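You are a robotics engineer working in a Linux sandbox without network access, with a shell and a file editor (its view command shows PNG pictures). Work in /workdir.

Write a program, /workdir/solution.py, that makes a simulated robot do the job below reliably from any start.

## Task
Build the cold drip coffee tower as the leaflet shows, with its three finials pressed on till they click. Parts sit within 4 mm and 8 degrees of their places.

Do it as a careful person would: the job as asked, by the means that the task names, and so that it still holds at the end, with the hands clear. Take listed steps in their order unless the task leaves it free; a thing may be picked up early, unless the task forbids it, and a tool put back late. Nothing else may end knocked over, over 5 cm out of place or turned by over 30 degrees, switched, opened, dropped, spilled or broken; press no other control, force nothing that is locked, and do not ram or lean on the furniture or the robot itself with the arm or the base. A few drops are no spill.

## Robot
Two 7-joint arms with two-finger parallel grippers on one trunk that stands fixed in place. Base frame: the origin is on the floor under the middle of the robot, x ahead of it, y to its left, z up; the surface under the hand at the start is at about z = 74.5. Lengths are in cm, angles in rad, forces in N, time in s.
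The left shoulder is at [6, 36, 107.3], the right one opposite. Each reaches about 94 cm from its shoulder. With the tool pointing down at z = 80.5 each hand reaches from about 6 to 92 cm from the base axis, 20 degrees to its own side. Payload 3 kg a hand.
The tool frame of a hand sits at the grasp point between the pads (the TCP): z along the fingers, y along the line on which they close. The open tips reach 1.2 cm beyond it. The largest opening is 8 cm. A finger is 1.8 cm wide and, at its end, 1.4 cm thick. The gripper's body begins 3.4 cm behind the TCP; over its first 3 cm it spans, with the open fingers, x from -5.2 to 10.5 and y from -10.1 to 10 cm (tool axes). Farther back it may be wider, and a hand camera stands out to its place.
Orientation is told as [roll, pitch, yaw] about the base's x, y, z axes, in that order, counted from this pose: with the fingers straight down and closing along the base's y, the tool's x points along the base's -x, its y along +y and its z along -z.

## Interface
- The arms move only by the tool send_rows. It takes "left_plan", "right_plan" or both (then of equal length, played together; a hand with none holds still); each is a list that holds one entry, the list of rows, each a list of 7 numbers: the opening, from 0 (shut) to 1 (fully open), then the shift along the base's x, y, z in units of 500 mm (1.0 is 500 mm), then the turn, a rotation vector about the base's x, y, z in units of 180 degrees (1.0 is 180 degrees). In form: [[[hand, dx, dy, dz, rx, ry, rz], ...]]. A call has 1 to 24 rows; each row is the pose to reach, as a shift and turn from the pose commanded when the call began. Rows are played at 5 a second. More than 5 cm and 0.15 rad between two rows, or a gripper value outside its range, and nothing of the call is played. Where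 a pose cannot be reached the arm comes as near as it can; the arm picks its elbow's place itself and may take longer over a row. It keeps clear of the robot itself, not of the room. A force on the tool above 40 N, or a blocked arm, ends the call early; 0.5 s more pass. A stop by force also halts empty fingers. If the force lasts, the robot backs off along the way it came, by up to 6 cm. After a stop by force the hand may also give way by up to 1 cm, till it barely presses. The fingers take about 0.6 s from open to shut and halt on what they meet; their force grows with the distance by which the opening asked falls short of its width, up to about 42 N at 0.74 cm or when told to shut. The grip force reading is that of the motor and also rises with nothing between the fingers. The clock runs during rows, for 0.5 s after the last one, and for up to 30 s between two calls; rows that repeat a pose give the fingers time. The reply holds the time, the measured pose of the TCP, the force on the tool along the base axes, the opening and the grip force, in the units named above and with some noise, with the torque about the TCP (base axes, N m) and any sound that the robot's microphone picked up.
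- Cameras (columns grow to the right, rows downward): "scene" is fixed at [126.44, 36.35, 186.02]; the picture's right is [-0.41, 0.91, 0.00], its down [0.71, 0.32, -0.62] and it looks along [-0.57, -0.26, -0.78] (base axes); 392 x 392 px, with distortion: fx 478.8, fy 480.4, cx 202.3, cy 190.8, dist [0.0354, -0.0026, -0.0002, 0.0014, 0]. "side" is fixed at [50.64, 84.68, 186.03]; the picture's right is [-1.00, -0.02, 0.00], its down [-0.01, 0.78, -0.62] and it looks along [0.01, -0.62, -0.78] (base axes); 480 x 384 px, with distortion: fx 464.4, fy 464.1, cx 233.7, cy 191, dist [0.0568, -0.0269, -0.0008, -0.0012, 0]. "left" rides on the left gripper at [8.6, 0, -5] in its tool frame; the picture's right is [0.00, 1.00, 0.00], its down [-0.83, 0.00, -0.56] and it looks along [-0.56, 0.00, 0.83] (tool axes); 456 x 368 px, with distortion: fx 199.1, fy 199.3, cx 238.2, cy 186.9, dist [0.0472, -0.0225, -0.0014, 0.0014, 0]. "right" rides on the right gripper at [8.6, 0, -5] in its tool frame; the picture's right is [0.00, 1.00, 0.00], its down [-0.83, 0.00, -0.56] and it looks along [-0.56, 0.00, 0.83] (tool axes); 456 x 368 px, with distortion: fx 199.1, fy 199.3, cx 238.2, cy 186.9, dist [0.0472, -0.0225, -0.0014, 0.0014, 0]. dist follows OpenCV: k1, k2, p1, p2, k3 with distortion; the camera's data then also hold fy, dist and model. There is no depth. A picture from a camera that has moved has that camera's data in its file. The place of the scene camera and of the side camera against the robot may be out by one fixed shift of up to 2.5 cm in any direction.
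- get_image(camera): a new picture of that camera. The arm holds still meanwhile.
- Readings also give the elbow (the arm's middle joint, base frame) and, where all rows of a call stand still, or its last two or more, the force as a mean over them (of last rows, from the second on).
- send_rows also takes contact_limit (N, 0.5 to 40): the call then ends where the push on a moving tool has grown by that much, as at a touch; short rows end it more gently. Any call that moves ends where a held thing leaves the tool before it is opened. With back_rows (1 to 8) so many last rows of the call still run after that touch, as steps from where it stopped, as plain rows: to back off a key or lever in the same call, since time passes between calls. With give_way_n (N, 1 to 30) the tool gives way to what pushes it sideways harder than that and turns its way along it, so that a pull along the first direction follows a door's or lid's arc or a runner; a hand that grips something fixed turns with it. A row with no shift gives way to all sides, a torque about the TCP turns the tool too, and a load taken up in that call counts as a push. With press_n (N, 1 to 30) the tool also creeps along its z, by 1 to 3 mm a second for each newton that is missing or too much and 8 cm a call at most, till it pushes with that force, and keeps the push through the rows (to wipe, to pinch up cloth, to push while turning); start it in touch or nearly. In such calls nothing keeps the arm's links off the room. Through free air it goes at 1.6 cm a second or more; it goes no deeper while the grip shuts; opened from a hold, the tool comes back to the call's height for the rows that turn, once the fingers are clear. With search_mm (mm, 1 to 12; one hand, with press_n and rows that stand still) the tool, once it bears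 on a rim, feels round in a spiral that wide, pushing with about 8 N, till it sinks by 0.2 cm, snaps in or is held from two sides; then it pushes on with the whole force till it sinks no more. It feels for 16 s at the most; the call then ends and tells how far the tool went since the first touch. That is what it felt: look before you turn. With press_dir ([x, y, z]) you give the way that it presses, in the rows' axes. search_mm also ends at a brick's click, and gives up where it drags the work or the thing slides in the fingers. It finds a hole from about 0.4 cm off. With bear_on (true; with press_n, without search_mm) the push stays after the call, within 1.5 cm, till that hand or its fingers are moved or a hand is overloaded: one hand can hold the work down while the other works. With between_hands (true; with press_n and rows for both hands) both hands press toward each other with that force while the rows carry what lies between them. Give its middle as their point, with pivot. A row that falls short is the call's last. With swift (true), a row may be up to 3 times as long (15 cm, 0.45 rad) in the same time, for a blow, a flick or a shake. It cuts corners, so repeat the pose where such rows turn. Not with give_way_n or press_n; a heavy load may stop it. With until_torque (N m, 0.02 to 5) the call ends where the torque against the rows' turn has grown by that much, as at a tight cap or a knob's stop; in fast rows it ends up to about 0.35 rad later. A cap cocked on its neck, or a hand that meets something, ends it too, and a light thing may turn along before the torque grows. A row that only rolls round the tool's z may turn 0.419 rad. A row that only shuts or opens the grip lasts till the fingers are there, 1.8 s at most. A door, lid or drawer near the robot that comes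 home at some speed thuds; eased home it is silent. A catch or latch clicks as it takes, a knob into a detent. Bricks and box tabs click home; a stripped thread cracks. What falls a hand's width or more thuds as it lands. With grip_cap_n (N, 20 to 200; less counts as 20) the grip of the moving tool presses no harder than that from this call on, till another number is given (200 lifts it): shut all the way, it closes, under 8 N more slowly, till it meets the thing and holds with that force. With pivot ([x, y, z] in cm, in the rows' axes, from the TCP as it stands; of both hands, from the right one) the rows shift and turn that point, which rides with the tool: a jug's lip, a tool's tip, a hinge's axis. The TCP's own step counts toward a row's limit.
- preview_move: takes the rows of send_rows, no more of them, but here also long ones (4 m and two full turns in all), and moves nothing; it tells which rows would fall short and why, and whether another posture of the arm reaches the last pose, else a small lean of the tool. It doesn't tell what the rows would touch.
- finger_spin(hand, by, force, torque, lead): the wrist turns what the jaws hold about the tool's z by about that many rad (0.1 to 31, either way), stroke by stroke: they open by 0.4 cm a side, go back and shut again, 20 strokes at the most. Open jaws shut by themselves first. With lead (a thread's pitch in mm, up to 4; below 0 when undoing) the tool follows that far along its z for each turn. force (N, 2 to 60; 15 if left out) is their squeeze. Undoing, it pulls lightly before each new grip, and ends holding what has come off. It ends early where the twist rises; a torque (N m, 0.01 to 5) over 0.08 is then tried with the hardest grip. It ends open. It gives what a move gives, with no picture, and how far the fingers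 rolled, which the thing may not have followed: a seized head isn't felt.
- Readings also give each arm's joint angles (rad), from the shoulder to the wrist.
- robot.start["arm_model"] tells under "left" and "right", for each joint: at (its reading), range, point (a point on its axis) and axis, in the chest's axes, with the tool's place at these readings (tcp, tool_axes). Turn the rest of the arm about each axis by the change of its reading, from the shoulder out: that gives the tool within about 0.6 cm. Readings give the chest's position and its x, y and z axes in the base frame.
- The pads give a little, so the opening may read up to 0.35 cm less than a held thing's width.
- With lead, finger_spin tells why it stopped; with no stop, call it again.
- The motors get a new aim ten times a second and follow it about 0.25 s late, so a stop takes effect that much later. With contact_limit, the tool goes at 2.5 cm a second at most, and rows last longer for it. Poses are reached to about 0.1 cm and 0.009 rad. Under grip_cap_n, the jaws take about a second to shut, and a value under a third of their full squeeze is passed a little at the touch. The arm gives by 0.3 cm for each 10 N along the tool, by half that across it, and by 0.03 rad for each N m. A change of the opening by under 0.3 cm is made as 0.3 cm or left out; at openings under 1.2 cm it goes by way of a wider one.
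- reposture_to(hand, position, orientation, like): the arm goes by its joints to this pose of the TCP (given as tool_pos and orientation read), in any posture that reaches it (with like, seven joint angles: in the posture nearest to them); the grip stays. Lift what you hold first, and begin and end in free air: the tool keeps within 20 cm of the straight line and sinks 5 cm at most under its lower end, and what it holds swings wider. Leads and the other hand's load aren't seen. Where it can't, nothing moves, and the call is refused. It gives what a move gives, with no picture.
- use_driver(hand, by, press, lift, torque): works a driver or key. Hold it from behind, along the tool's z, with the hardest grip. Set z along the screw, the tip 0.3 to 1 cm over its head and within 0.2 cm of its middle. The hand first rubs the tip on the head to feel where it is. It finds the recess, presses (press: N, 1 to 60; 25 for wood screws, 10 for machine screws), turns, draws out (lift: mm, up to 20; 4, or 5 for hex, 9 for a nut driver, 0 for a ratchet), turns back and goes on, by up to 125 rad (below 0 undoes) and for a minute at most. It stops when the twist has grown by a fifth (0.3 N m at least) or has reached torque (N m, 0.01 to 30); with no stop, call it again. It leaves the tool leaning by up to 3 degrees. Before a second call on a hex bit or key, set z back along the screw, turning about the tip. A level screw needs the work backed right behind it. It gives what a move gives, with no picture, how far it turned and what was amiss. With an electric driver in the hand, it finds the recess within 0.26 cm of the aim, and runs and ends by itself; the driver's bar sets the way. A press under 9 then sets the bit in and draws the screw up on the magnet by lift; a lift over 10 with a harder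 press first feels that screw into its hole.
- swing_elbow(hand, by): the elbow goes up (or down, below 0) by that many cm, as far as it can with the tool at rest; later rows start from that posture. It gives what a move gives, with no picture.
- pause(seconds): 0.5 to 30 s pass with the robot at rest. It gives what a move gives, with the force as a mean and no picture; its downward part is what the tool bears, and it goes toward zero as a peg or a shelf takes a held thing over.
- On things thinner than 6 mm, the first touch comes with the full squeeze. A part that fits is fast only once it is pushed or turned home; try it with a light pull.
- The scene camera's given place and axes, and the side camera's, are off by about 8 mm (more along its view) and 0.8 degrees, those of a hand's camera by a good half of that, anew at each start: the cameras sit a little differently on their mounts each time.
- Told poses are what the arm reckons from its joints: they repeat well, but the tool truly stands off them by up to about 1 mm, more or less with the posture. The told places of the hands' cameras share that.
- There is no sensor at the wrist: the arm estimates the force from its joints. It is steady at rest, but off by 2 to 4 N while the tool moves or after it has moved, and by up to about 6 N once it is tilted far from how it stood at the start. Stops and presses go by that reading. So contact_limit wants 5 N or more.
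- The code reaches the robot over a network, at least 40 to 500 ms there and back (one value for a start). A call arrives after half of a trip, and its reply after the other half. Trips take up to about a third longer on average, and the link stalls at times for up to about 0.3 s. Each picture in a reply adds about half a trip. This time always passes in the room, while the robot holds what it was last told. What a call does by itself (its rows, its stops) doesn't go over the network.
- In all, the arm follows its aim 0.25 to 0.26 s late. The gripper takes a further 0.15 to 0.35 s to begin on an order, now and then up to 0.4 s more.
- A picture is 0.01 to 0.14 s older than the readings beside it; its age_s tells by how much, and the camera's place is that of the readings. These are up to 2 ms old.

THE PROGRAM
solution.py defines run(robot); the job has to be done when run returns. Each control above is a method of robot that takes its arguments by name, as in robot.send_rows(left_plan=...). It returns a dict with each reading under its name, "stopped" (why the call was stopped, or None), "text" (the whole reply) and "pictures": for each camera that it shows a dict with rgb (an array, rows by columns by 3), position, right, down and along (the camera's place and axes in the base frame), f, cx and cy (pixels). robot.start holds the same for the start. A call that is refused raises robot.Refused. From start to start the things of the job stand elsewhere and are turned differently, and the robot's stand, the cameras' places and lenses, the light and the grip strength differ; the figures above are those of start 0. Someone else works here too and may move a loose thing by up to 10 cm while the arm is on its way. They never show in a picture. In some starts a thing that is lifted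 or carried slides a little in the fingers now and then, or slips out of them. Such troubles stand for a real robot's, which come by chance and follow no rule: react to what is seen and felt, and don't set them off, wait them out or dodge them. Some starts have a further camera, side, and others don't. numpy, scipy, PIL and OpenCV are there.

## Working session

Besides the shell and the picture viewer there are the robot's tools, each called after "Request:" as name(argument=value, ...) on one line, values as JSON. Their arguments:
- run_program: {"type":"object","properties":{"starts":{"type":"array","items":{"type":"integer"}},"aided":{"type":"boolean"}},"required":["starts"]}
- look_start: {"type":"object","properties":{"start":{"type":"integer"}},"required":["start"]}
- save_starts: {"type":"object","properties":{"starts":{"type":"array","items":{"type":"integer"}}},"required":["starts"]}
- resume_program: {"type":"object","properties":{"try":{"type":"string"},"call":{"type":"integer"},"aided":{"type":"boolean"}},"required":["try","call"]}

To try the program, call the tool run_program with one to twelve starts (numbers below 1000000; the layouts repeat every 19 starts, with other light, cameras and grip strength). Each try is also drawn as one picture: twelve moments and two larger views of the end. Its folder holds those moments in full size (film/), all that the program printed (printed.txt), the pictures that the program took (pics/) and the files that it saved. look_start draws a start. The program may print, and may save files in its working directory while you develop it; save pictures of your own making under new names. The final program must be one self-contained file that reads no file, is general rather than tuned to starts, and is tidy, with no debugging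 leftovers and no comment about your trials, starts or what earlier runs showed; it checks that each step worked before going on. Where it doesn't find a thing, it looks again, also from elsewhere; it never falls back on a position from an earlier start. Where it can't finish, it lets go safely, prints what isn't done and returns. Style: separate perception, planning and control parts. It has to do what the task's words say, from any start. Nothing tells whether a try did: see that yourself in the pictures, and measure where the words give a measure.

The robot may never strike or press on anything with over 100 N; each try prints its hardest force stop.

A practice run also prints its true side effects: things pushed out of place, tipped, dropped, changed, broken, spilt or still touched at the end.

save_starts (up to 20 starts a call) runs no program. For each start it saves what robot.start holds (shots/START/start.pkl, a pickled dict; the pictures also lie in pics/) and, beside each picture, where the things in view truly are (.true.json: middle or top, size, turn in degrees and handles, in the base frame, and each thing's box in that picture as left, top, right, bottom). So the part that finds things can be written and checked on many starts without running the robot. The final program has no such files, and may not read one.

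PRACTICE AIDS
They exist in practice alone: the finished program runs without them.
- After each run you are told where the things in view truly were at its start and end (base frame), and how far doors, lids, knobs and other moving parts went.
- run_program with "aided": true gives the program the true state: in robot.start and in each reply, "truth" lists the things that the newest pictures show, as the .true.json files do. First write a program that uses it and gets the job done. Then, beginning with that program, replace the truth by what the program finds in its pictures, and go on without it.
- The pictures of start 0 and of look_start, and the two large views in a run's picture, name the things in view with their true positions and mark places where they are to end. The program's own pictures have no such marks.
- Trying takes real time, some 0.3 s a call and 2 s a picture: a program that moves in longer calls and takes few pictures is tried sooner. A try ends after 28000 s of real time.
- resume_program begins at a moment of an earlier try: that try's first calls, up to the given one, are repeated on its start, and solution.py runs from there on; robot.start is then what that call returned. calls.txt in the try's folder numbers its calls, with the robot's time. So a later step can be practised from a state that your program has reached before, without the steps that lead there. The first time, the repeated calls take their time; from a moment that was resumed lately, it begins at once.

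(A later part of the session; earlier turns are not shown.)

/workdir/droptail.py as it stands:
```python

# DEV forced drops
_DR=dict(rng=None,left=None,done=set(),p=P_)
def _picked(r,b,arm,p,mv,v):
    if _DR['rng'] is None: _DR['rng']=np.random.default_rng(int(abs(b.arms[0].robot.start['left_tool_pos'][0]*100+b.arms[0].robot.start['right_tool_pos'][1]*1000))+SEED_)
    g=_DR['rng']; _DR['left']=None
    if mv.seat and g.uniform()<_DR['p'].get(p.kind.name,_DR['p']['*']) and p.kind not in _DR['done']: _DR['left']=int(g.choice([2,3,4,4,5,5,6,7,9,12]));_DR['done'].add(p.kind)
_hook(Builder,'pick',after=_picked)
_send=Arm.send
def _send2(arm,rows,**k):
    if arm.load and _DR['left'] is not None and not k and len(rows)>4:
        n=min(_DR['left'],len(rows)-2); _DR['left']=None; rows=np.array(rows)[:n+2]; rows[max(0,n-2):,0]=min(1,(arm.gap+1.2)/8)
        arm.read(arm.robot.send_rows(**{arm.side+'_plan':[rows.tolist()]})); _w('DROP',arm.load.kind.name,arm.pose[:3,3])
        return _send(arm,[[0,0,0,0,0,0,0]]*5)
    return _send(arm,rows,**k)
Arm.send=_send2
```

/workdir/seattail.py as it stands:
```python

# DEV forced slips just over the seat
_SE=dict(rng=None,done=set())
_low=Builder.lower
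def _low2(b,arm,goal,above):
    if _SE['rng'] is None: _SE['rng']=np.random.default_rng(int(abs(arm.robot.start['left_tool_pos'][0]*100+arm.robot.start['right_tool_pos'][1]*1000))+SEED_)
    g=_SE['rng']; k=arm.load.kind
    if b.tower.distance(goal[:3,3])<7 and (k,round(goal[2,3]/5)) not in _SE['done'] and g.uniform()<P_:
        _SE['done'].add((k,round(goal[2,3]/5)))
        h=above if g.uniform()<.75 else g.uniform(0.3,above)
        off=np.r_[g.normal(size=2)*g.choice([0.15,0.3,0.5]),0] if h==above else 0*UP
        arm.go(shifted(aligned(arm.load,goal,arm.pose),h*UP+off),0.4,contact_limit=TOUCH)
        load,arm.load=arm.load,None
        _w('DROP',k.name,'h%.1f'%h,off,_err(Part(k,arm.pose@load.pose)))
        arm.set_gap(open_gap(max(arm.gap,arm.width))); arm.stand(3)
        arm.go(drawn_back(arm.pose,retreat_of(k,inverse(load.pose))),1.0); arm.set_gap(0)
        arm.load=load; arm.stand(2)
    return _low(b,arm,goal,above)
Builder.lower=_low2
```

Request:
resume_program(try="055_start162", call=560)

```text
start 162: the program ran to its end; ended at 862 s after 0 calls; force stops 1, the hardest at 40 N; side effects: none; picture: runs/057_start162/film.png
truly, at the start (base frame, cm): drip tower base middle [45.7, -1.3, 76.3], turned -104.0 degrees; drip carafe middle [49.8, 16.6, 79.3], turned 157.0 degrees; short tower post middle [58.7, 27.2, 81.8], turned -93.0 degrees; long tower post middle [58.0, -18.0, 82.4], turned -90.0 degrees; short tower post middle [58.4, 22.7, 81.8], turned -93.0 degrees; long tower post middle [58.0, -22.5, 82.4], turned -90.0 degrees; short tower post middle [58.2, 18.2, 81.8], turned -93.0 degrees; long tower post middle [58.0, -27.0, 82.4], turned -90.0 degrees; tower deck middle [42.6, 35.3, 77.1], turned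 -93.0 degrees; tower deck middle [41.5, -34.2, 77.1], turned -90.0 degrees; grounds glass middle [59.7, 32.8, 79.9], turned -87.0 degrees; filter stone middle [37.7, 18.4, 79.1], turned 167.0 degrees; water flask middle [72.1, -41.8, 77.5], turned 73.0 degrees; flask lid middle [49.5, -20.5, 77.0], turned -90.0 degrees; finial middle [47.5, -13.1, 75.5], turned 19.0 degrees; finial middle [39.3, -20.6, 76.5], turned -90.0 degrees
truly, at the end (base frame, cm): drip tower base middle [45.7, -1.3, 76.3], turned -104.0 degrees; drip carafe middle [45.7, -1.3, 80.5], turned 138.0 degrees; short tower post middle [41.3, -5.7, 83.1], turned 29.0 degrees; long tower post middle [58.0, -18.0, 82.4], turned -90.0 degrees; short tower post middle [51.7, -2.8, 83.0], turned -144.0 degrees; long tower post middle [58.0, -22.5, 82.4], turned -90.0 degrees; short tower post middle [44.0, 4.7, 83.1], turned -101.0 degrees; long tower post middle [58.0, -27.0, 82.4], turned -90.0 degrees; tower deck middle [42.6, 35.3, 77.1], turned -93.0 degrees; tower deck middle [45.7, -1.3, 87.6], turned -104.0 degrees; grounds glass middle [59.7, 32.8, 79.9], turned -87.0 degrees; filter stone middle [37.7, 18.4, 79.1], turned 167.0 degrees; water flask middle [72.1, -41.8, 77.5], turned 73.0 degrees; flask lid middle [49.5, -20.5, 77.0], turned -90.0 degrees; finial middle [49.9, -51.0, 75.5], turned 179.0 degrees; finial middle [39.3, -20.6, 76.5], turned -90.0 degrees
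[]
{'left_tool_pos': [66.97, 36.41, 87.11], 'left_force': [-0.4, 0.4, 0.1], 'left_finger_gap': 0.0, 'right_tool_pos': [32.99, -56.97, 111.98], 'right_force': [1.2, 0.1, 0.1], 'right_finger_gap': 7.36}
```

```bash
cd /workdir && python mk.py final && md5sum solution.py
```

```text
f00f6d9af29dd7b5a5c7c9cda8bb010c  solution.py
```

```bash
cd /workdir && md5sum solution.py && wc -l solution.py && ls && ls -d */ | head -30
```

```text
f00f6d9af29dd7b5a5c7c9cda8bb010c  solution.py
2922 solution.py
__pycache__
ba.py
cache
cam.py
dev.py
devtail.py
droptail.py
e40.py
e41.py
e42.py
e43.py
e44.py
e45.py
e46.py
e47.py
e48.py
e49.py
e50.py
e51.py
e52.py
e53.py
e54.py
e55.py
e56.py
e57.py
e58.py
e59.py
e60.py
e61.py
e62.py
e63.py
e64.py
e65.py
e66.py
e67.py
e68.py
e69.py
e70.py
e71.py
e72.py
ed.py
explib.py
fusstail.py
geo.py
lay.py
leantail.py
lg.sh
main.py
main_old.py
mk.py
mounts.pkl
o1.txt
o2.txt
ph.py
pics
probe.py
prof.py
resumetail.py
rp.py
rq.py
runs
seattail.py
sheet.py
shots
show.py
solution.py
src
src_013
src_014
src_024
src_027b
src_029
src_031
src_038
src_046
src_old
start0
t1.py
t10.py
t100.py
t11.py
t12.py
t13.py
t14.py
t15.py
t16.py
t17.py
t18.py
t19.py
t2.py
t20.py
t21.py
t22.py
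t23.py
t24.py
t25.py
t26.py
t27.py
t28.py
t29.py
t3.py
t30.py
t31.py
t32.py
t33.py
t34.py
t35.py
t36.py
t37.py
t38.py
t39.py
t4.py
t40.py
t41.py
t42.py
t43.py
t44.py
t45.py
t46.py
t47.py
t48.py
t49.py
t5.py
t50.py
t51.py
t52.py
t53.py
t54.py
t55.py
t56.py
t57.py
t58.py
t6.py
t60.py
t61.py
t62.py
t63.py
t64.py
t65.py
t66.py
t67.py
t68.py
t69.py
t7.py
t70.py
t71.py
t72.py
t73.py
t74.py
t75.py
t76.py
t77.py
t78.py
t79.py
t8.py
t80.py
t81.py
t82.py
t83.py
t84.py
t85.py
t86.py
t87.py
t88.py
t89.py
t9.py
t90.py
t91.py
t92.py
t93.py
t94.py
t95.py
t96.py
t97.py
t98.py
t99.py
u1.py
u2.py
u3.py
u4.py
u5.py
u6.py
u7.py
u8.py
unused.py
up.py
v
xp.py
xp2.py
xtail.py
__pycache__/
cache/
pics/
runs/
shots/
src/
src_013/
src_014/
src_024/
src_027b/
src_029/
src_031/
src_038/
src_046/
src_old/
start0/
v/
```

Request:
run_program(starts=[172,173,174,175,176,177,178,179,180,181,182,183], aided=false)

```text
start 172: the program ran to its end; ended at 1033 s after 688 calls; force stops 0; side effects: none; picture: runs/058_start172/film.png
truly, at the start (base frame, cm): drip tower base middle [54.8, 3.6, 76.3], turned -102.0 degrees; drip carafe middle [61.8, 18.6, 79.0], turned 179.0 degrees; short tower post middle [69.6, 31.5, 81.8], turned -89.0 degrees; long tower post middle [67.2, -12.4, 82.4], turned -85.0 degrees; short tower post middle [69.6, 27.0, 81.8], turned -89.0 degrees; long tower post middle [67.6, -16.9, 82.4], turned -85.0 degrees; short tower post middle [69.6, 22.5, 81.8], turned -89.0 degrees; long tower post middle [68.1, -21.4, 82.4], turned -85.0 degrees; tower deck middle [53.0, 38.6, 77.1], turned -89.0 degrees; tower deck middle [52.3, -30.1, 77.1], turned -85.0 degrees; grounds glass middle [69.5, 56.1, 77.3], turned -173.0 degrees; filter stone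 middle [46.8, 18.2, 78.7], turned -141.0 degrees; water flask middle [73.7, -34.6, 80.4], turned 88.0 degrees; flask lid middle [59.0, -15.7, 77.0], turned -85.0 degrees; finial middle [46.3, -12.1, 76.5], turned 38.0 degrees; finial middle [44.6, -19.5, 76.5], turned -107.0 degrees
truly, at the end (base frame, cm): drip tower base middle [54.8, 3.6, 76.3], turned -102.0 degrees; drip carafe middle [54.8, 3.5, 80.5], turned -170.0 degrees; short tower post middle [50.7, -1.0, 83.0], turned -178.0 degrees; long tower post middle [50.7, -1.0, 94.9], turned -81.0 degrees; short tower post middle [60.9, 2.4, 83.0], turned -9.0 degrees; long tower post middle [60.9, 2.3, 94.9], turned -100.0 degrees; short tower post middle [52.9, 9.5, 83.0], turned -91.0 degrees; long tower post middle [52.9, 9.6, 94.9], turned -40.0 degrees; tower deck middle [54.9, 3.7, 100.6], turned -102.0 degrees; tower deck middle [54.9, 3.6, 87.6], turned -102.0 degrees; grounds glass middle [54.9, 3.6, 89.8], turned 152.0 degrees; filter stone middle [55.0, 3.5, 92.0], turned -139.0 degrees; water flask middle [55.0, 3.7, 102.9], turned 96.0 degrees; flask lid middle [55.0, 3.7, 109.5], turned -82.0 degrees; finial middle [50.7, -1.0, 102.1], turned 39.0 degrees; finial middle [52.9, 9.6, 102.1], turned -128.0 degrees
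The tower is built.

start 173: the program ran to its end; ended at 1026 s after 718 calls; force stops 0; side effects: none; picture: runs/058_start173/film.png
truly, at the start (base frame, cm): drip tower base middle [58.6, 0.5, 76.3], turned 79.0 degrees; drip carafe middle [64.7, 18.5, 79.3], turned 161.0 degrees; short tower post middle [74.2, 27.6, 81.8], turned -91.0 degrees; long tower post middle [73.0, -18.0, 82.4], turned -90.0 degrees; short tower post middle [74.1, 23.1, 81.8], turned -91.0 degrees; long tower post middle [73.0, -22.5, 82.4], turned -90.0 degrees; short tower post middle [74.0, 18.6, 81.8], turned -91.0 degrees; long tower post middle [73.0, -27.0, 82.4], turned -90.0 degrees; tower deck middle [57.9, 35.1, 77.1], turned -91.0 degrees; tower deck middle [56.5, -34.2, 77.1], turned -90.0 degrees; grounds glass middle [82.7, 31.0, 77.3], turned -130.0 degrees; filter stone middle [49.3, 23.0, 79.1], turned -15.0 degrees; water flask middle [75.6, -43.4, 80.4], turned 113.0 degrees; flask lid middle [66.3, -19.9, 77.0], turned -153.0 degrees; finial middle [58.1, -22.4, 76.5], turned -4.0 degrees; finial middle [59.8, -14.3, 75.5], turned -92.0 degrees
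truly, at the end (base frame, cm): drip tower base middle [58.6, 0.5, 76.3], turned 79.0 degrees; drip carafe middle [58.8, 0.5, 80.5], turned 154.0 degrees; short tower post middle [60.6, -5.3, 83.0], turned -98.0 degrees; long tower post middle [60.6, -5.3, 95.0], turned -88.0 degrees; short tower post middle [52.5, 1.7, 83.0], turned -48.0 degrees; long tower post middle [52.4, 1.7, 94.9], turned -91.0 degrees; short tower post middle [62.7, 5.2, 83.0], turned -131.0 degrees; long tower post middle [62.7, 5.2, 94.9], turned -98.0 degrees; tower deck middle [58.6, 0.5, 100.6], turned -161.0 degrees; tower deck middle [58.6, 0.6, 87.6], turned -41.0 degrees; grounds glass middle [58.7, 0.6, 89.8], turned -82.0 degrees; filter stone middle [58.7, 0.6, 92.0], turned -14.0 degrees; water flask middle [58.6, 0.6, 102.9], turned 115.0 degrees; flask lid middle [58.6, 0.6, 109.5], turned -152.0 degrees; finial middle [52.5, 1.7, 102.1], turned -4.0 degrees; finial middle [60.6, -5.4, 102.1], turned -92.0 degrees
The tower is built.

start 174: the program ran to its end; ended at 1329 s after 795 calls; force stops 0; side effects: none; picture: runs/058_start174/film.png
truly, at the start (base frame, cm): drip tower base middle [58.9, -1.2, 76.3], turned -77.0 degrees; drip carafe middle [60.8, 13.9, 79.0], turned 69.0 degrees; short tower post middle [68.0, 27.0, 81.8], turned -90.0 degrees; long tower post middle [68.2, -17.7, 82.4], turned -89.0 degrees; short tower post middle [68.0, 22.5, 81.8], turned -90.0 degrees; long tower post middle [68.3, -22.2, 82.4], turned -89.0 degrees; short tower post middle [68.0, 18.0, 81.8], turned -90.0 degrees; long tower post middle [68.4, -26.7, 82.4], turned -89.0 degrees; tower deck middle [51.5, 34.2, 77.1], turned -90.0 degrees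; tower deck middle [52.1, -34.3, 77.1], turned -89.0 degrees; grounds glass middle [75.2, 41.9, 77.7], turned 98.0 degrees; filter stone middle [47.2, 22.9, 79.1], turned -178.0 degrees; water flask middle [82.3, -38.0, 77.5], turned 92.0 degrees; flask lid middle [59.7, -20.4, 77.0], turned -89.0 degrees; finial middle [52.9, -13.5, 75.5], turned -168.0 degrees; finial middle [48.1, -23.2, 76.5], turned -116.0 degrees
truly, at the end (base frame, cm): drip tower base middle [58.9, -1.2, 76.3], turned -77.0 degrees; drip carafe middle [58.9, -1.3, 80.5], turned 61.0 degrees; short tower post middle [57.1, -7.2, 83.0], turned -142.0 degrees; long tower post middle [57.2, -7.1, 94.9], turned -88.0 degrees; short tower post middle [64.9, 0.2, 83.0], turned -145.0 degrees; long tower post middle [64.9, 0.2, 94.9], turned -90.0 degrees; short tower post middle [54.7, 3.3, 83.0], turned -92.0 degrees; long tower post middle [54.7, 3.3, 94.9], turned -106.0 degrees; tower deck middle [58.9, -1.2, 100.6], turned -77.0 degrees; tower deck middle [58.9, -1.2, 87.6], turned -77.0 degrees; grounds glass middle [58.9, -1.2, 89.8], turned 95.0 degrees; filter stone middle [58.9, -1.2, 92.0], turned -176.0 degrees; water flask middle [58.9, -1.1, 102.9], turned 42.0 degrees; flask lid middle [58.9, -1.0, 109.5], turned -88.0 degrees; finial middle [57.2, -7.1, 102.1], turned -104.0 degrees; finial middle [54.7, 3.3, 102.1], turned -113.0 degrees
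Trying again: the finial slipped out of the right hand
The tower is built.

start 175: the program ran to its end; ended at 1063 s after 705 calls; force stops 0; side effects: none; picture: runs/058_start175/film.png
truly, at the start (base frame, cm): drip tower base middle [57.9, 5.7, 76.3], turned 63.0 degrees; drip carafe middle [62.7, 25.9, 79.3], turned -112.0 degrees; short tower post middle [71.2, 32.4, 81.8], turned -89.0 degrees; long tower post middle [72.1, -13.3, 82.4], turned -89.0 degrees; short tower post middle [71.3, 27.9, 81.8], turned -89.0 degrees; long tower post middle [72.2, -17.8, 82.4], turned -89.0 degrees; short tower post middle [71.4, 23.4, 81.8], turned -89.0 degrees; long tower post middle [72.3, -22.3, 82.4], turned -89.0 degrees; tower deck middle [54.6, 39.2, 77.1], turned -89.0 degrees; tower deck middle [56.0, -29.9, 77.1], turned -89.0 degrees; grounds glass middle [69.5, 43.3, 80.1], turned -89.0 degrees; filter stone middle [50.9, 25.4, 79.1], turned -89.0 degrees; water flask middle [77.5, -29.6, 80.4], turned 100.0 degrees; flask lid middle [64.0, -12.2, 77.0], turned -132.0 degrees; finial middle [57.9, -19.1, 76.5], turned 99.0 degrees; finial middle [56.4, -15.3, 76.5], turned -3.0 degrees
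truly, at the end (base frame, cm): drip tower base middle [58.0, 5.7, 76.3], turned 64.0 degrees; drip carafe middle [58.1, 5.6, 80.5], turned -137.0 degrees; short tower post middle [58.4, -0.5, 83.0], turned -127.0 degrees; long tower post middle [58.4, -0.5, 94.9], turned -88.0 degrees; short tower post middle [63.1, 9.2, 83.0], turned -123.0 degrees; long tower post middle [52.4, 8.5, 94.9], turned -84.0 degrees; short tower post middle [52.4, 8.4, 83.0], turned -75.0 degrees; long tower post middle [63.1, 9.2, 94.9], turned -123.0 degrees; tower deck middle [58.0, 5.7, 100.6], turned -56.0 degrees; tower deck middle [58.0, 5.7, 87.6], turned -56.0 degrees; grounds glass middle [58.0, 5.6, 89.8], turned -86.0 degrees; filter stone middle [58.1, 5.6, 92.0], turned -86.0 degrees; water flask middle [58.0, 5.8, 102.9], turned 96.0 degrees; flask lid middle [57.9, 5.9, 109.5], turned -132.0 degrees; finial middle [63.1, 9.2, 102.1], turned 99.0 degrees; finial middle [52.4, 8.5, 102.1], turned -5.0 degrees
The tower is built.

start 176: the program ran to its end; ended at 1122 s after 790 calls; force stops 0; side effects: none; picture: runs/058_start176/film.png
truly, at the start (base frame, cm): drip tower base middle [50.7, 9.9, 76.3], turned 75.0 degrees; drip carafe middle [48.9, 30.9, 79.3], turned -90.0 degrees; short tower post middle [63.0, 37.0, 81.8], turned -92.0 degrees; long tower post middle [64.1, -8.8, 82.4], turned -93.0 degrees; short tower post middle [63.0, 32.5, 81.8], turned -90.0 degrees; long tower post middle [63.8, -13.3, 82.4], turned -93.0 degrees; short tower post middle [63.0, 28.0, 81.8], turned -90.0 degrees; long tower post middle [63.6, -17.8, 82.4], turned -93.0 degrees; tower deck middle [46.5, 44.2, 77.1], turned -90.0 degrees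; tower deck middle [46.7, -24.1, 77.1], turned -93.0 degrees; grounds glass middle [77.2, 43.9, 77.3], turned 34.0 degrees; filter stone middle [67.5, 54.2, 78.6], turned 61.0 degrees; water flask middle [59.0, -34.7, 80.4], turned -167.0 degrees; flask lid middle [55.5, -10.9, 77.0], turned -93.0 degrees; finial middle [42.8, -7.7, 76.5], turned 127.0 degrees; finial middle [57.0, -3.6, 75.5], turned 164.0 degrees
truly, at the end (base frame, cm): drip tower base middle [50.7, 9.9, 76.3], turned 75.0 degrees; drip carafe middle [50.7, 9.8, 80.5], turned -96.0 degrees; short tower post middle [44.7, 11.5, 83.0], turned -90.0 degrees; long tower post middle [52.3, 3.9, 94.9], turned -92.0 degrees; short tower post middle [55.1, 14.3, 83.0], turned -106.0 degrees; long tower post middle [44.7, 11.5, 94.9], turned -91.0 degrees; short tower post middle [52.3, 3.9, 83.0], turned -93.0 degrees; long tower post middle [55.1, 14.3, 94.9], turned -100.0 degrees; tower deck middle [50.7, 9.9, 100.6], turned -165.0 degrees; tower deck middle [50.7, 9.9, 87.6], turned 75.0 degrees; grounds glass middle [50.6, 9.9, 89.8], turned -70.0 degrees; filter stone middle [50.7, 9.9, 92.0], turned 60.0 degrees; water flask middle [50.6, 10.0, 102.9], turned -161.0 degrees; flask lid middle [50.6, 10.1, 109.5], turned -92.0 degrees; finial middle [44.7, 11.5, 102.1], turned 127.0 degrees; finial middle [55.1, 14.3, 102.1], turned -127.0 degrees
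The tower is built.

start 177: the program ran to its end; ended at 1178 s after 757 calls; force stops 0; side effects: none; picture: runs/058_start177/film.png
truly, at the start (base frame, cm): drip tower base middle [56.6, 11.7, 76.3], turned 27.0 degrees; drip carafe middle [57.7, 30.4, 79.3], turned 34.0 degrees; short tower post middle [65.8, 36.8, 81.8], turned -92.0 degrees; long tower post middle [68.0, -8.0, 82.4], turned -90.0 degrees; short tower post middle [65.7, 32.3, 81.8], turned -92.0 degrees; long tower post middle [68.0, -12.5, 82.4], turned -90.0 degrees; short tower post middle [65.5, 27.8, 81.8], turned -92.0 degrees; long tower post middle [68.0, -17.0, 82.4], turned -90.0 degrees; tower deck middle [49.6, 44.6, 77.1], turned -92.0 degrees; tower deck middle [51.5, -24.2, 77.1], turned -90.0 degrees; grounds glass middle [69.7, 59.9, 77.3], turned -17.0 degrees; filter stone middle [48.3, 30.3, 79.1], turned 159.0 degrees; water flask middle [81.6, -20.3, 77.5], turned 99.0 degrees; flask lid middle [59.5, -10.5, 77.0], turned -90.0 degrees; finial middle [52.0, -8.0, 76.5], turned -90.0 degrees; finial middle [52.9, -12.5, 76.5], turned -114.0 degrees
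truly, at the end (base frame, cm): drip tower base middle [56.6, 11.7, 76.3], turned 27.0 degrees; drip carafe middle [56.7, 11.6, 80.5], turned 5.0 degrees; short tower post middle [62.8, 11.3, 83.0], turned -49.0 degrees; long tower post middle [53.3, 6.4, 94.9], turned -94.0 degrees; short tower post middle [53.3, 6.4, 83.0], turned -130.0 degrees; long tower post middle [62.8, 11.3, 94.9], turned -94.0 degrees; short tower post middle [53.9, 17.2, 83.0], turned -94.0 degrees; long tower post middle [53.9, 17.2, 94.9], turned -40.0 degrees; tower deck middle [56.7, 11.6, 100.6], turned -93.0 degrees; tower deck middle [56.7, 11.7, 87.6], turned -93.0 degrees; grounds glass middle [56.7, 11.6, 89.8], turned 44.0 degrees; filter stone middle [56.8, 11.6, 92.0], turned 160.0 degrees; water flask middle [56.7, 11.7, 102.9], turned 135.0 degrees; flask lid middle [56.7, 11.7, 109.5], turned -86.0 degrees; finial middle [53.9, 17.2, 102.1], turned -90.0 degrees; finial middle [62.8, 11.3, 102.1], turned -113.0 degrees
Trying again: the lid has been moved
The tower is built.

start 178: the program ran to its end; ended at 1151 s after 726 calls; force stops 0; side effects: none; picture: runs/058_start178/film.png
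truly, at the start (base frame, cm): drip tower base middle [46.5, 10.6, 76.3], turned -98.0 degrees; drip carafe middle [42.3, 27.3, 79.3], turned 42.0 degrees; short tower post middle [56.5, 35.7, 81.8], turned -99.0 degrees; long tower post middle [58.0, -8.0, 82.4], turned -90.0 degrees; short tower post middle [55.8, 31.3, 81.8], turned -99.0 degrees; long tower post middle [58.0, -12.5, 82.4], turned -90.0 degrees; short tower post middle [55.1, 26.9, 81.8], turned -99.0 degrees; long tower post middle [58.0, -17.0, 82.4], turned -90.0 degrees; tower deck middle [41.4, 45.5, 77.1], turned -99.0 degrees; tower deck middle [41.5, -24.2, 77.1], turned -90.0 degrees; grounds glass middle [56.8, 59.2, 77.3], turned -12.0 degrees; filter stone middle [35.2, 32.7, 79.1], turned -99.0 degrees; water flask middle [63.0, -32.2, 80.4], turned 72.0 degrees; flask lid middle [50.3, -7.4, 77.0], turned -116.0 degrees; finial middle [43.5, -10.1, 76.5], turned 145.0 degrees; finial middle [36.1, -13.6, 76.5], turned 130.0 degrees
truly, at the end (base frame, cm): drip tower base middle [46.5, 10.6, 76.3], turned -98.0 degrees; drip carafe middle [46.5, 10.7, 80.5], turned 40.0 degrees; short tower post middle [44.1, 16.4, 83.0], turned 161.0 degrees; long tower post middle [52.6, 9.8, 94.9], turned -84.0 degrees; short tower post middle [52.6, 9.8, 83.0], turned -62.0 degrees; long tower post middle [42.7, 5.8, 94.9], turned -104.0 degrees; short tower post middle [42.7, 5.7, 83.0], turned -130.0 degrees; long tower post middle [44.2, 16.4, 94.9], turned -39.0 degrees; tower deck middle [46.5, 10.6, 87.6], turned -98.0 degrees; tower deck middle [46.5, 10.6, 100.6], turned 142.0 degrees; grounds glass middle [46.5, 10.7, 89.8], turned -32.0 degrees; filter stone middle [46.5,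 10.7, 92.0], turned -107.0 degrees; water flask middle [46.6, 10.6, 102.9], turned 71.0 degrees; flask lid middle [46.5, 10.6, 109.5], turned -114.0 degrees; finial middle [52.6, 9.8, 102.1], turned 145.0 degrees; finial middle [44.2, 16.4, 102.1], turned 131.0 degrees
The tower is built.

start 179: the program ran to its end; ended at 1015 s after 726 calls; force stops 0; side effects: none; picture: runs/058_start179/film.png
truly, at the start (base frame, cm): drip tower base middle [37.6, 3.0, 76.3], turned -87.0 degrees; drip carafe middle [41.5, 24.1, 79.3], turned -87.0 degrees; short tower post middle [52.6, 31.2, 81.8], turned -87.0 degrees; long tower post middle [51.6, -13.1, 82.4], turned -91.0 degrees; short tower post middle [52.8, 26.7, 81.8], turned -87.0 degrees; long tower post middle [51.5, -17.6, 82.4], turned -91.0 degrees; short tower post middle [53.1, 22.2, 81.8], turned -87.0 degrees; long tower post middle [51.4, -22.1, 82.4], turned -91.0 degrees; tower deck middle [35.7, 37.4, 77.1], turned -87.0 degrees; tower deck middle [34.7, -28.9, 77.1], turned -91.0 degrees; grounds glass middle [58.6, 38.1, 77.7], turned -5.0 degrees; filter stone middle [32.5, 23.5, 79.1], turned -87.0 degrees; water flask middle [54.9, -28.1, 80.4], turned 72.0 degrees; flask lid middle [44.8, -15.8, 77.0], turned -91.0 degrees; finial middle [28.1, -18.1, 76.5], turned -111.0 degrees; finial middle [29.2, -10.8, 76.5], turned 21.0 degrees
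truly, at the end (base frame, cm): drip tower base middle [37.6, 3.0, 76.3], turned -87.0 degrees; drip carafe middle [37.6, 3.0, 80.5], turned -115.0 degrees; short tower post middle [34.2, 8.1, 83.0], turned -98.0 degrees; long tower post middle [34.7, -2.6, 94.9], turned -95.0 degrees; short tower post middle [34.8, -2.6, 83.0], turned -92.0 degrees; long tower post middle [43.8, 3.4, 94.9], turned -100.0 degrees; short tower post middle [43.8, 3.3, 83.0], turned -58.0 degrees; long tower post middle [34.3, 8.1, 94.9], turned -89.0 degrees; tower deck middle [37.6, 3.0, 87.6], turned -87.0 degrees; tower deck middle [37.6, 3.0, 100.6], turned 153.0 degrees; grounds glass middle [37.6, 3.0, 89.8], turned -92.0 degrees; filter stone middle [37.6, 3.0, 92.0], turned -87.0 degrees; water flask middle [37.6, 3.0, 102.9], turned 70.0 degrees; flask lid middle [37.6, 3.0, 109.5], turned -92.0 degrees; finial middle [34.3, 8.1, 102.1], turned -111.0 degrees; finial middle [34.7, -2.6, 102.1], turned 26.0 degrees
The tower is built.

start 180: the program ran to its end; ended at 1157 s after 788 calls; force stops 0; side effects: none; picture: runs/058_start180/film.png
truly, at the start (base frame, cm): drip tower base middle [39.2, 0.9, 76.3], turned 63.0 degrees; drip carafe middle [43.2, 20.8, 79.3], turned -93.0 degrees; short tower post middle [55.1, 26.6, 81.8], turned -96.0 degrees; long tower post middle [54.9, -17.1, 82.4], turned -94.0 degrees; short tower post middle [54.8, 22.1, 81.8], turned -93.0 degrees; long tower post middle [54.6, -21.6, 82.4], turned -94.0 degrees; short tower post middle [54.6, 17.6, 81.8], turned -93.0 degrees; long tower post middle [54.3, -26.0, 82.4], turned -94.0 degrees; tower deck middle [39.1, 34.8, 77.1], turned -93.0 degrees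; tower deck middle [37.3, -32.1, 77.1], turned -94.0 degrees; grounds glass middle [60.9, 28.1, 77.3], turned 21.0 degrees; filter stone middle [27.9, 21.6, 78.6], turned 172.0 degrees; water flask middle [47.8, -25.4, 78.8], turned 14.0 degrees; flask lid middle [45.9, -17.9, 77.0], turned -95.0 degrees; finial middle [27.3, -19.0, 75.5], turned -158.0 degrees; finial middle [39.5, -17.3, 76.5], turned -127.0 degrees
truly, at the end (base frame, cm): drip tower base middle [39.2, 0.9, 76.3], turned 63.0 degrees; drip carafe middle [39.3, 0.8, 80.5], turned -90.0 degrees; short tower post middle [39.6, -5.4, 83.0], turned -135.0 degrees; long tower post middle [39.5, -5.4, 94.9], turned -90.0 degrees; short tower post middle [33.7, 3.7, 83.0], turned -61.0 degrees; long tower post middle [33.7, 3.7, 94.9], turned -96.0 degrees; short tower post middle [44.4, 4.2, 83.0], turned -155.0 degrees; long tower post middle [44.4, 4.2, 95.0], turned -94.0 degrees; tower deck middle [39.3, 0.8, 100.6], turned -57.0 degrees; tower deck middle [39.3, 0.9, 87.6], turned -57.0 degrees; grounds glass middle [39.3, 0.9, 89.8], turned 54.0 degrees; filter stone middle [39.3, 0.9, 92.0], turned 171.0 degrees; water flask middle [39.3, 0.8, 102.9], turned 51.0 degrees; flask lid middle [39.3, 0.9, 109.5], turned -94.0 degrees; finial middle [44.4, 4.2, 102.1], turned -158.0 degrees; finial middle [39.5, -5.4, 102.1], turned -95.0 degrees
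Trying again: the right arm finds no way to the filter stone
Trying again: the right arm finds no way to the filter stone
The tower is built.

start 181: the program ran to its end; ended at 1516 s after 824 calls; force stops 0; side effects: none; picture: runs/058_start181/film.png
truly, at the start (base frame, cm): drip tower base middle [45.7, -1.3, 76.3], turned -104.0 degrees; drip carafe middle [49.8, 16.6, 79.3], turned 157.0 degrees; short tower post middle [58.7, 27.2, 81.8], turned -93.0 degrees; long tower post middle [58.0, -18.0, 82.4], turned -90.0 degrees; short tower post middle [58.4, 22.7, 81.8], turned -93.0 degrees; long tower post middle [58.0, -22.5, 82.4], turned -90.0 degrees; short tower post middle [58.2, 18.2, 81.8], turned -93.0 degrees; long tower post middle [58.0, -27.0, 82.4], turned -90.0 degrees; tower deck middle [42.6, 35.3, 77.1], turned -93.0 degrees; tower deck middle [41.5, -34.2, 77.1], turned -90.0 degrees; grounds glass middle [59.7, 32.8, 79.9], turned -87.0 degrees; filter stone middle [37.7, 18.4, 79.1], turned 167.0 degrees; water flask middle [72.1, -41.8, 77.5], turned 73.0 degrees; flask lid middle [49.5, -20.5, 77.0], turned -90.0 degrees; finial middle [47.5, -13.1, 75.5], turned 19.0 degrees; finial middle [39.3, -20.6, 76.5], turned -90.0 degrees
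truly, at the end (base frame, cm): drip tower base middle [45.7, -1.3, 76.3], turned -104.0 degrees; drip carafe middle [45.6, -1.3, 80.5], turned -171.0 degrees; short tower post middle [41.4, -5.7, 83.0], turned -125.0 degrees; long tower post middle [41.4, -5.7, 94.9], turned -91.0 degrees; short tower post middle [51.7, -2.8, 83.0], turned -74.0 degrees; long tower post middle [51.7, -2.7, 94.9], turned 80.0 degrees; short tower post middle [44.0, 4.7, 83.0], turned -96.0 degrees; long tower post middle [44.0, 4.7, 94.9], turned -41.0 degrees; tower deck middle [45.7, -1.3, 100.6], turned -104.0 degrees; tower deck middle [45.7, -1.3, 87.6], turned -104.0 degrees; grounds glass middle [45.8, -1.3, 89.8], turned -93.0 degrees; filter stone middle [45.8, -1.3, 92.0], turned 166.0 degrees; water flask middle [45.8, -1.3, 102.9], turned 61.0 degrees; flask lid middle [45.8, -1.3, 109.5], turned -90.0 degrees; finial middle [51.7, -2.7, 102.1], turned 44.0 degrees; finial middle [41.4, -5.7, 102.1], turned -89.0 degrees
Trying again: the finial slipped out of the right hand
Trying again: the carafe slipped out of the left hand
Trying again: the short post slipped out of the left hand
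Trying again: the long post slipped out of the right hand
The tower is built.

start 182: the program ran to its end; ended at 1307 s after 704 calls; force stops 0; side effects: none; picture: runs/058_start182/film.png
truly, at the start (base frame, cm): drip tower base middle [54.4, 5.7, 76.3], turned -26.0 degrees; drip carafe middle [59.6, 24.3, 79.3], turned -136.0 degrees; short tower post middle [65.9, 32.5, 81.8], turned -89.0 degrees; long tower post middle [69.7, -13.1, 82.4], turned -91.0 degrees; short tower post middle [66.0, 28.0, 81.8], turned -89.0 degrees; long tower post middle [69.6, -17.6, 82.4], turned -91.0 degrees; short tower post middle [66.1, 23.5, 81.8], turned -89.0 degrees; long tower post middle [69.5, -22.1, 82.4], turned -91.0 degrees; tower deck middle [49.2, 39.3, 77.1], turned -89.0 degrees; tower deck middle [52.8, -29.0, 77.1], turned -91.0 degrees; grounds glass middle [68.2, 47.4, 79.9], turned -125.0 degrees; filter stone middle [46.7, 27.1, 79.1], turned 89.0 degrees; water flask middle [71.4, -40.7, 80.4], turned 97.0 degrees; flask lid middle [61.1, -15.5, 77.0], turned -91.0 degrees; finial middle [39.3, -15.5, 75.5], turned 94.0 degrees; finial middle [54.4, -15.2, 76.5], turned -157.0 degrees
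truly, at the end (base frame, cm): drip tower base middle [54.4, 5.8, 76.3], turned -26.0 degrees; drip carafe middle [54.3, 5.8, 80.5], turned -142.0 degrees; short tower post middle [48.2, 5.3, 83.0], turned -68.0 degrees; long tower post middle [57.9, 0.6, 94.9], turned -87.0 degrees; short tower post middle [57.1, 11.3, 83.0], turned -87.0 degrees; long tower post middle [48.2, 5.3, 94.9], turned -77.0 degrees; short tower post middle [57.8, 0.6, 83.0], turned -85.0 degrees; long tower post middle [57.1, 11.3, 94.9], turned -85.0 degrees; tower deck middle [54.4, 5.8, 100.6], turned -146.0 degrees; tower deck middle [54.4, 5.8, 87.6], turned 94.0 degrees; grounds glass middle [54.5, 5.8, 89.8], turned -148.0 degrees; filter stone middle [54.4, 5.8, 92.0], turned 89.0 degrees; water flask middle [54.4, 5.8, 102.9], turned 96.0 degrees; flask lid middle [54.3, 5.8, 109.5], turned -88.0 degrees; finial middle [57.9, 0.6, 102.1], turned 144.0 degrees; finial middle [57.1, 11.3, 102.1], turned -159.0 degrees
The tower is built.

start 183: the program ran to its end; ended at 1019 s after 721 calls; force stops 0; side effects: none; picture: runs/058_start183/film.png
truly, at the start (base frame, cm): drip tower base middle [42.3, -4.4, 76.3], turned -179.0 degrees; drip carafe middle [50.7, 16.3, 79.3], turned 58.0 degrees; short tower post middle [57.2, 22.3, 81.8], turned -91.0 degrees; long tower post middle [57.8, -22.3, 82.4], turned -85.0 degrees; short tower post middle [57.1, 17.8, 81.8], turned -91.0 degrees; long tower post middle [58.2, -26.8, 82.4], turned -85.0 degrees; short tower post middle [57.0, 13.3, 81.8], turned -91.0 degrees; long tower post middle [58.6, -31.2, 82.4], turned -85.0 degrees; tower deck middle [40.8, 29.8, 77.1], turned -91.0 degrees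; tower deck middle [42.9, -40.0, 77.1], turned -85.0 degrees; grounds glass middle [60.4, 36.7, 79.9], turned -47.0 degrees; filter stone middle [40.4, 16.8, 79.1], turned 32.0 degrees; water flask middle [60.2, -49.3, 80.4], turned -103.0 degrees; flask lid middle [49.6, -25.6, 77.0], turned -85.0 degrees; finial middle [30.7, -23.5, 75.5], turned 101.0 degrees; finial middle [39.8, -28.5, 76.5], turned -85.0 degrees
truly, at the end (base frame, cm): drip tower base middle [42.3, -4.4, 76.3], turned -179.0 degrees; drip carafe middle [42.4, -4.5, 80.5], turned -103.0 degrees; short tower post middle [42.4, -10.7, 83.0], turned -117.0 degrees; long tower post middle [36.9, -1.4, 94.9], turned -90.0 degrees; short tower post middle [36.9, -1.4, 83.0], turned -48.0 degrees; long tower post middle [42.4, -10.6, 94.9], turned -83.0 degrees; short tower post middle [47.6, -1.3, 83.0], turned -149.0 degrees; long tower post middle [47.6, -1.2, 94.9], turned -94.0 degrees; tower deck middle [42.3, -4.4, 100.6], turned 61.0 degrees; tower deck middle [42.3, -4.4, 87.6], turned -60.0 degrees; grounds glass middle [42.3, -4.5, 89.8], turned -53.0 degrees; filter stone middle [42.4, -4.6, 92.0], turned 31.0 degrees; water flask middle [42.4, -4.4, 102.9], turned -104.0 degrees; flask lid middle [42.4, -4.4, 109.5], turned -80.0 degrees; finial middle [42.4, -10.6, 102.1], turned 16.0 degrees; finial middle [47.6, -1.2, 102.1], turned -84.0 degrees
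The tower is built.
```

```bash
cd /workdir && cat t100.py && python t100.py 058 172 173 174 175 176 177 178 179 180 181 182 183; ls -la v/ends.png
```

```text
import glob,os,cv2,sys,numpy as np
rows=[]
for s in sys.argv[2:]:
    d=f'runs/{sys.argv[1]}_start{s}'
    F=sorted(glob.glob(d+'/pics/*.png'),key=lambda f:int(os.path.basename(f).split('_')[0]))
    for k in (-16,-15):
        im=cv2.resize(cv2.imread(F[k]),(304,245)); cv2.putText(im,s,(5,238),0,0.7,(0,255,255),2); rows.append(im)
while len(rows)%6: rows.append(rows[0]*0)
cv2.imwrite('v/ends.png',np.vstack([np.hstack(rows[i:i+6]) for i in range(0,len(rows),6)]))
-rw-r--r-- 1 agent agent 3433760 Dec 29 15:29 v/ends.png
```

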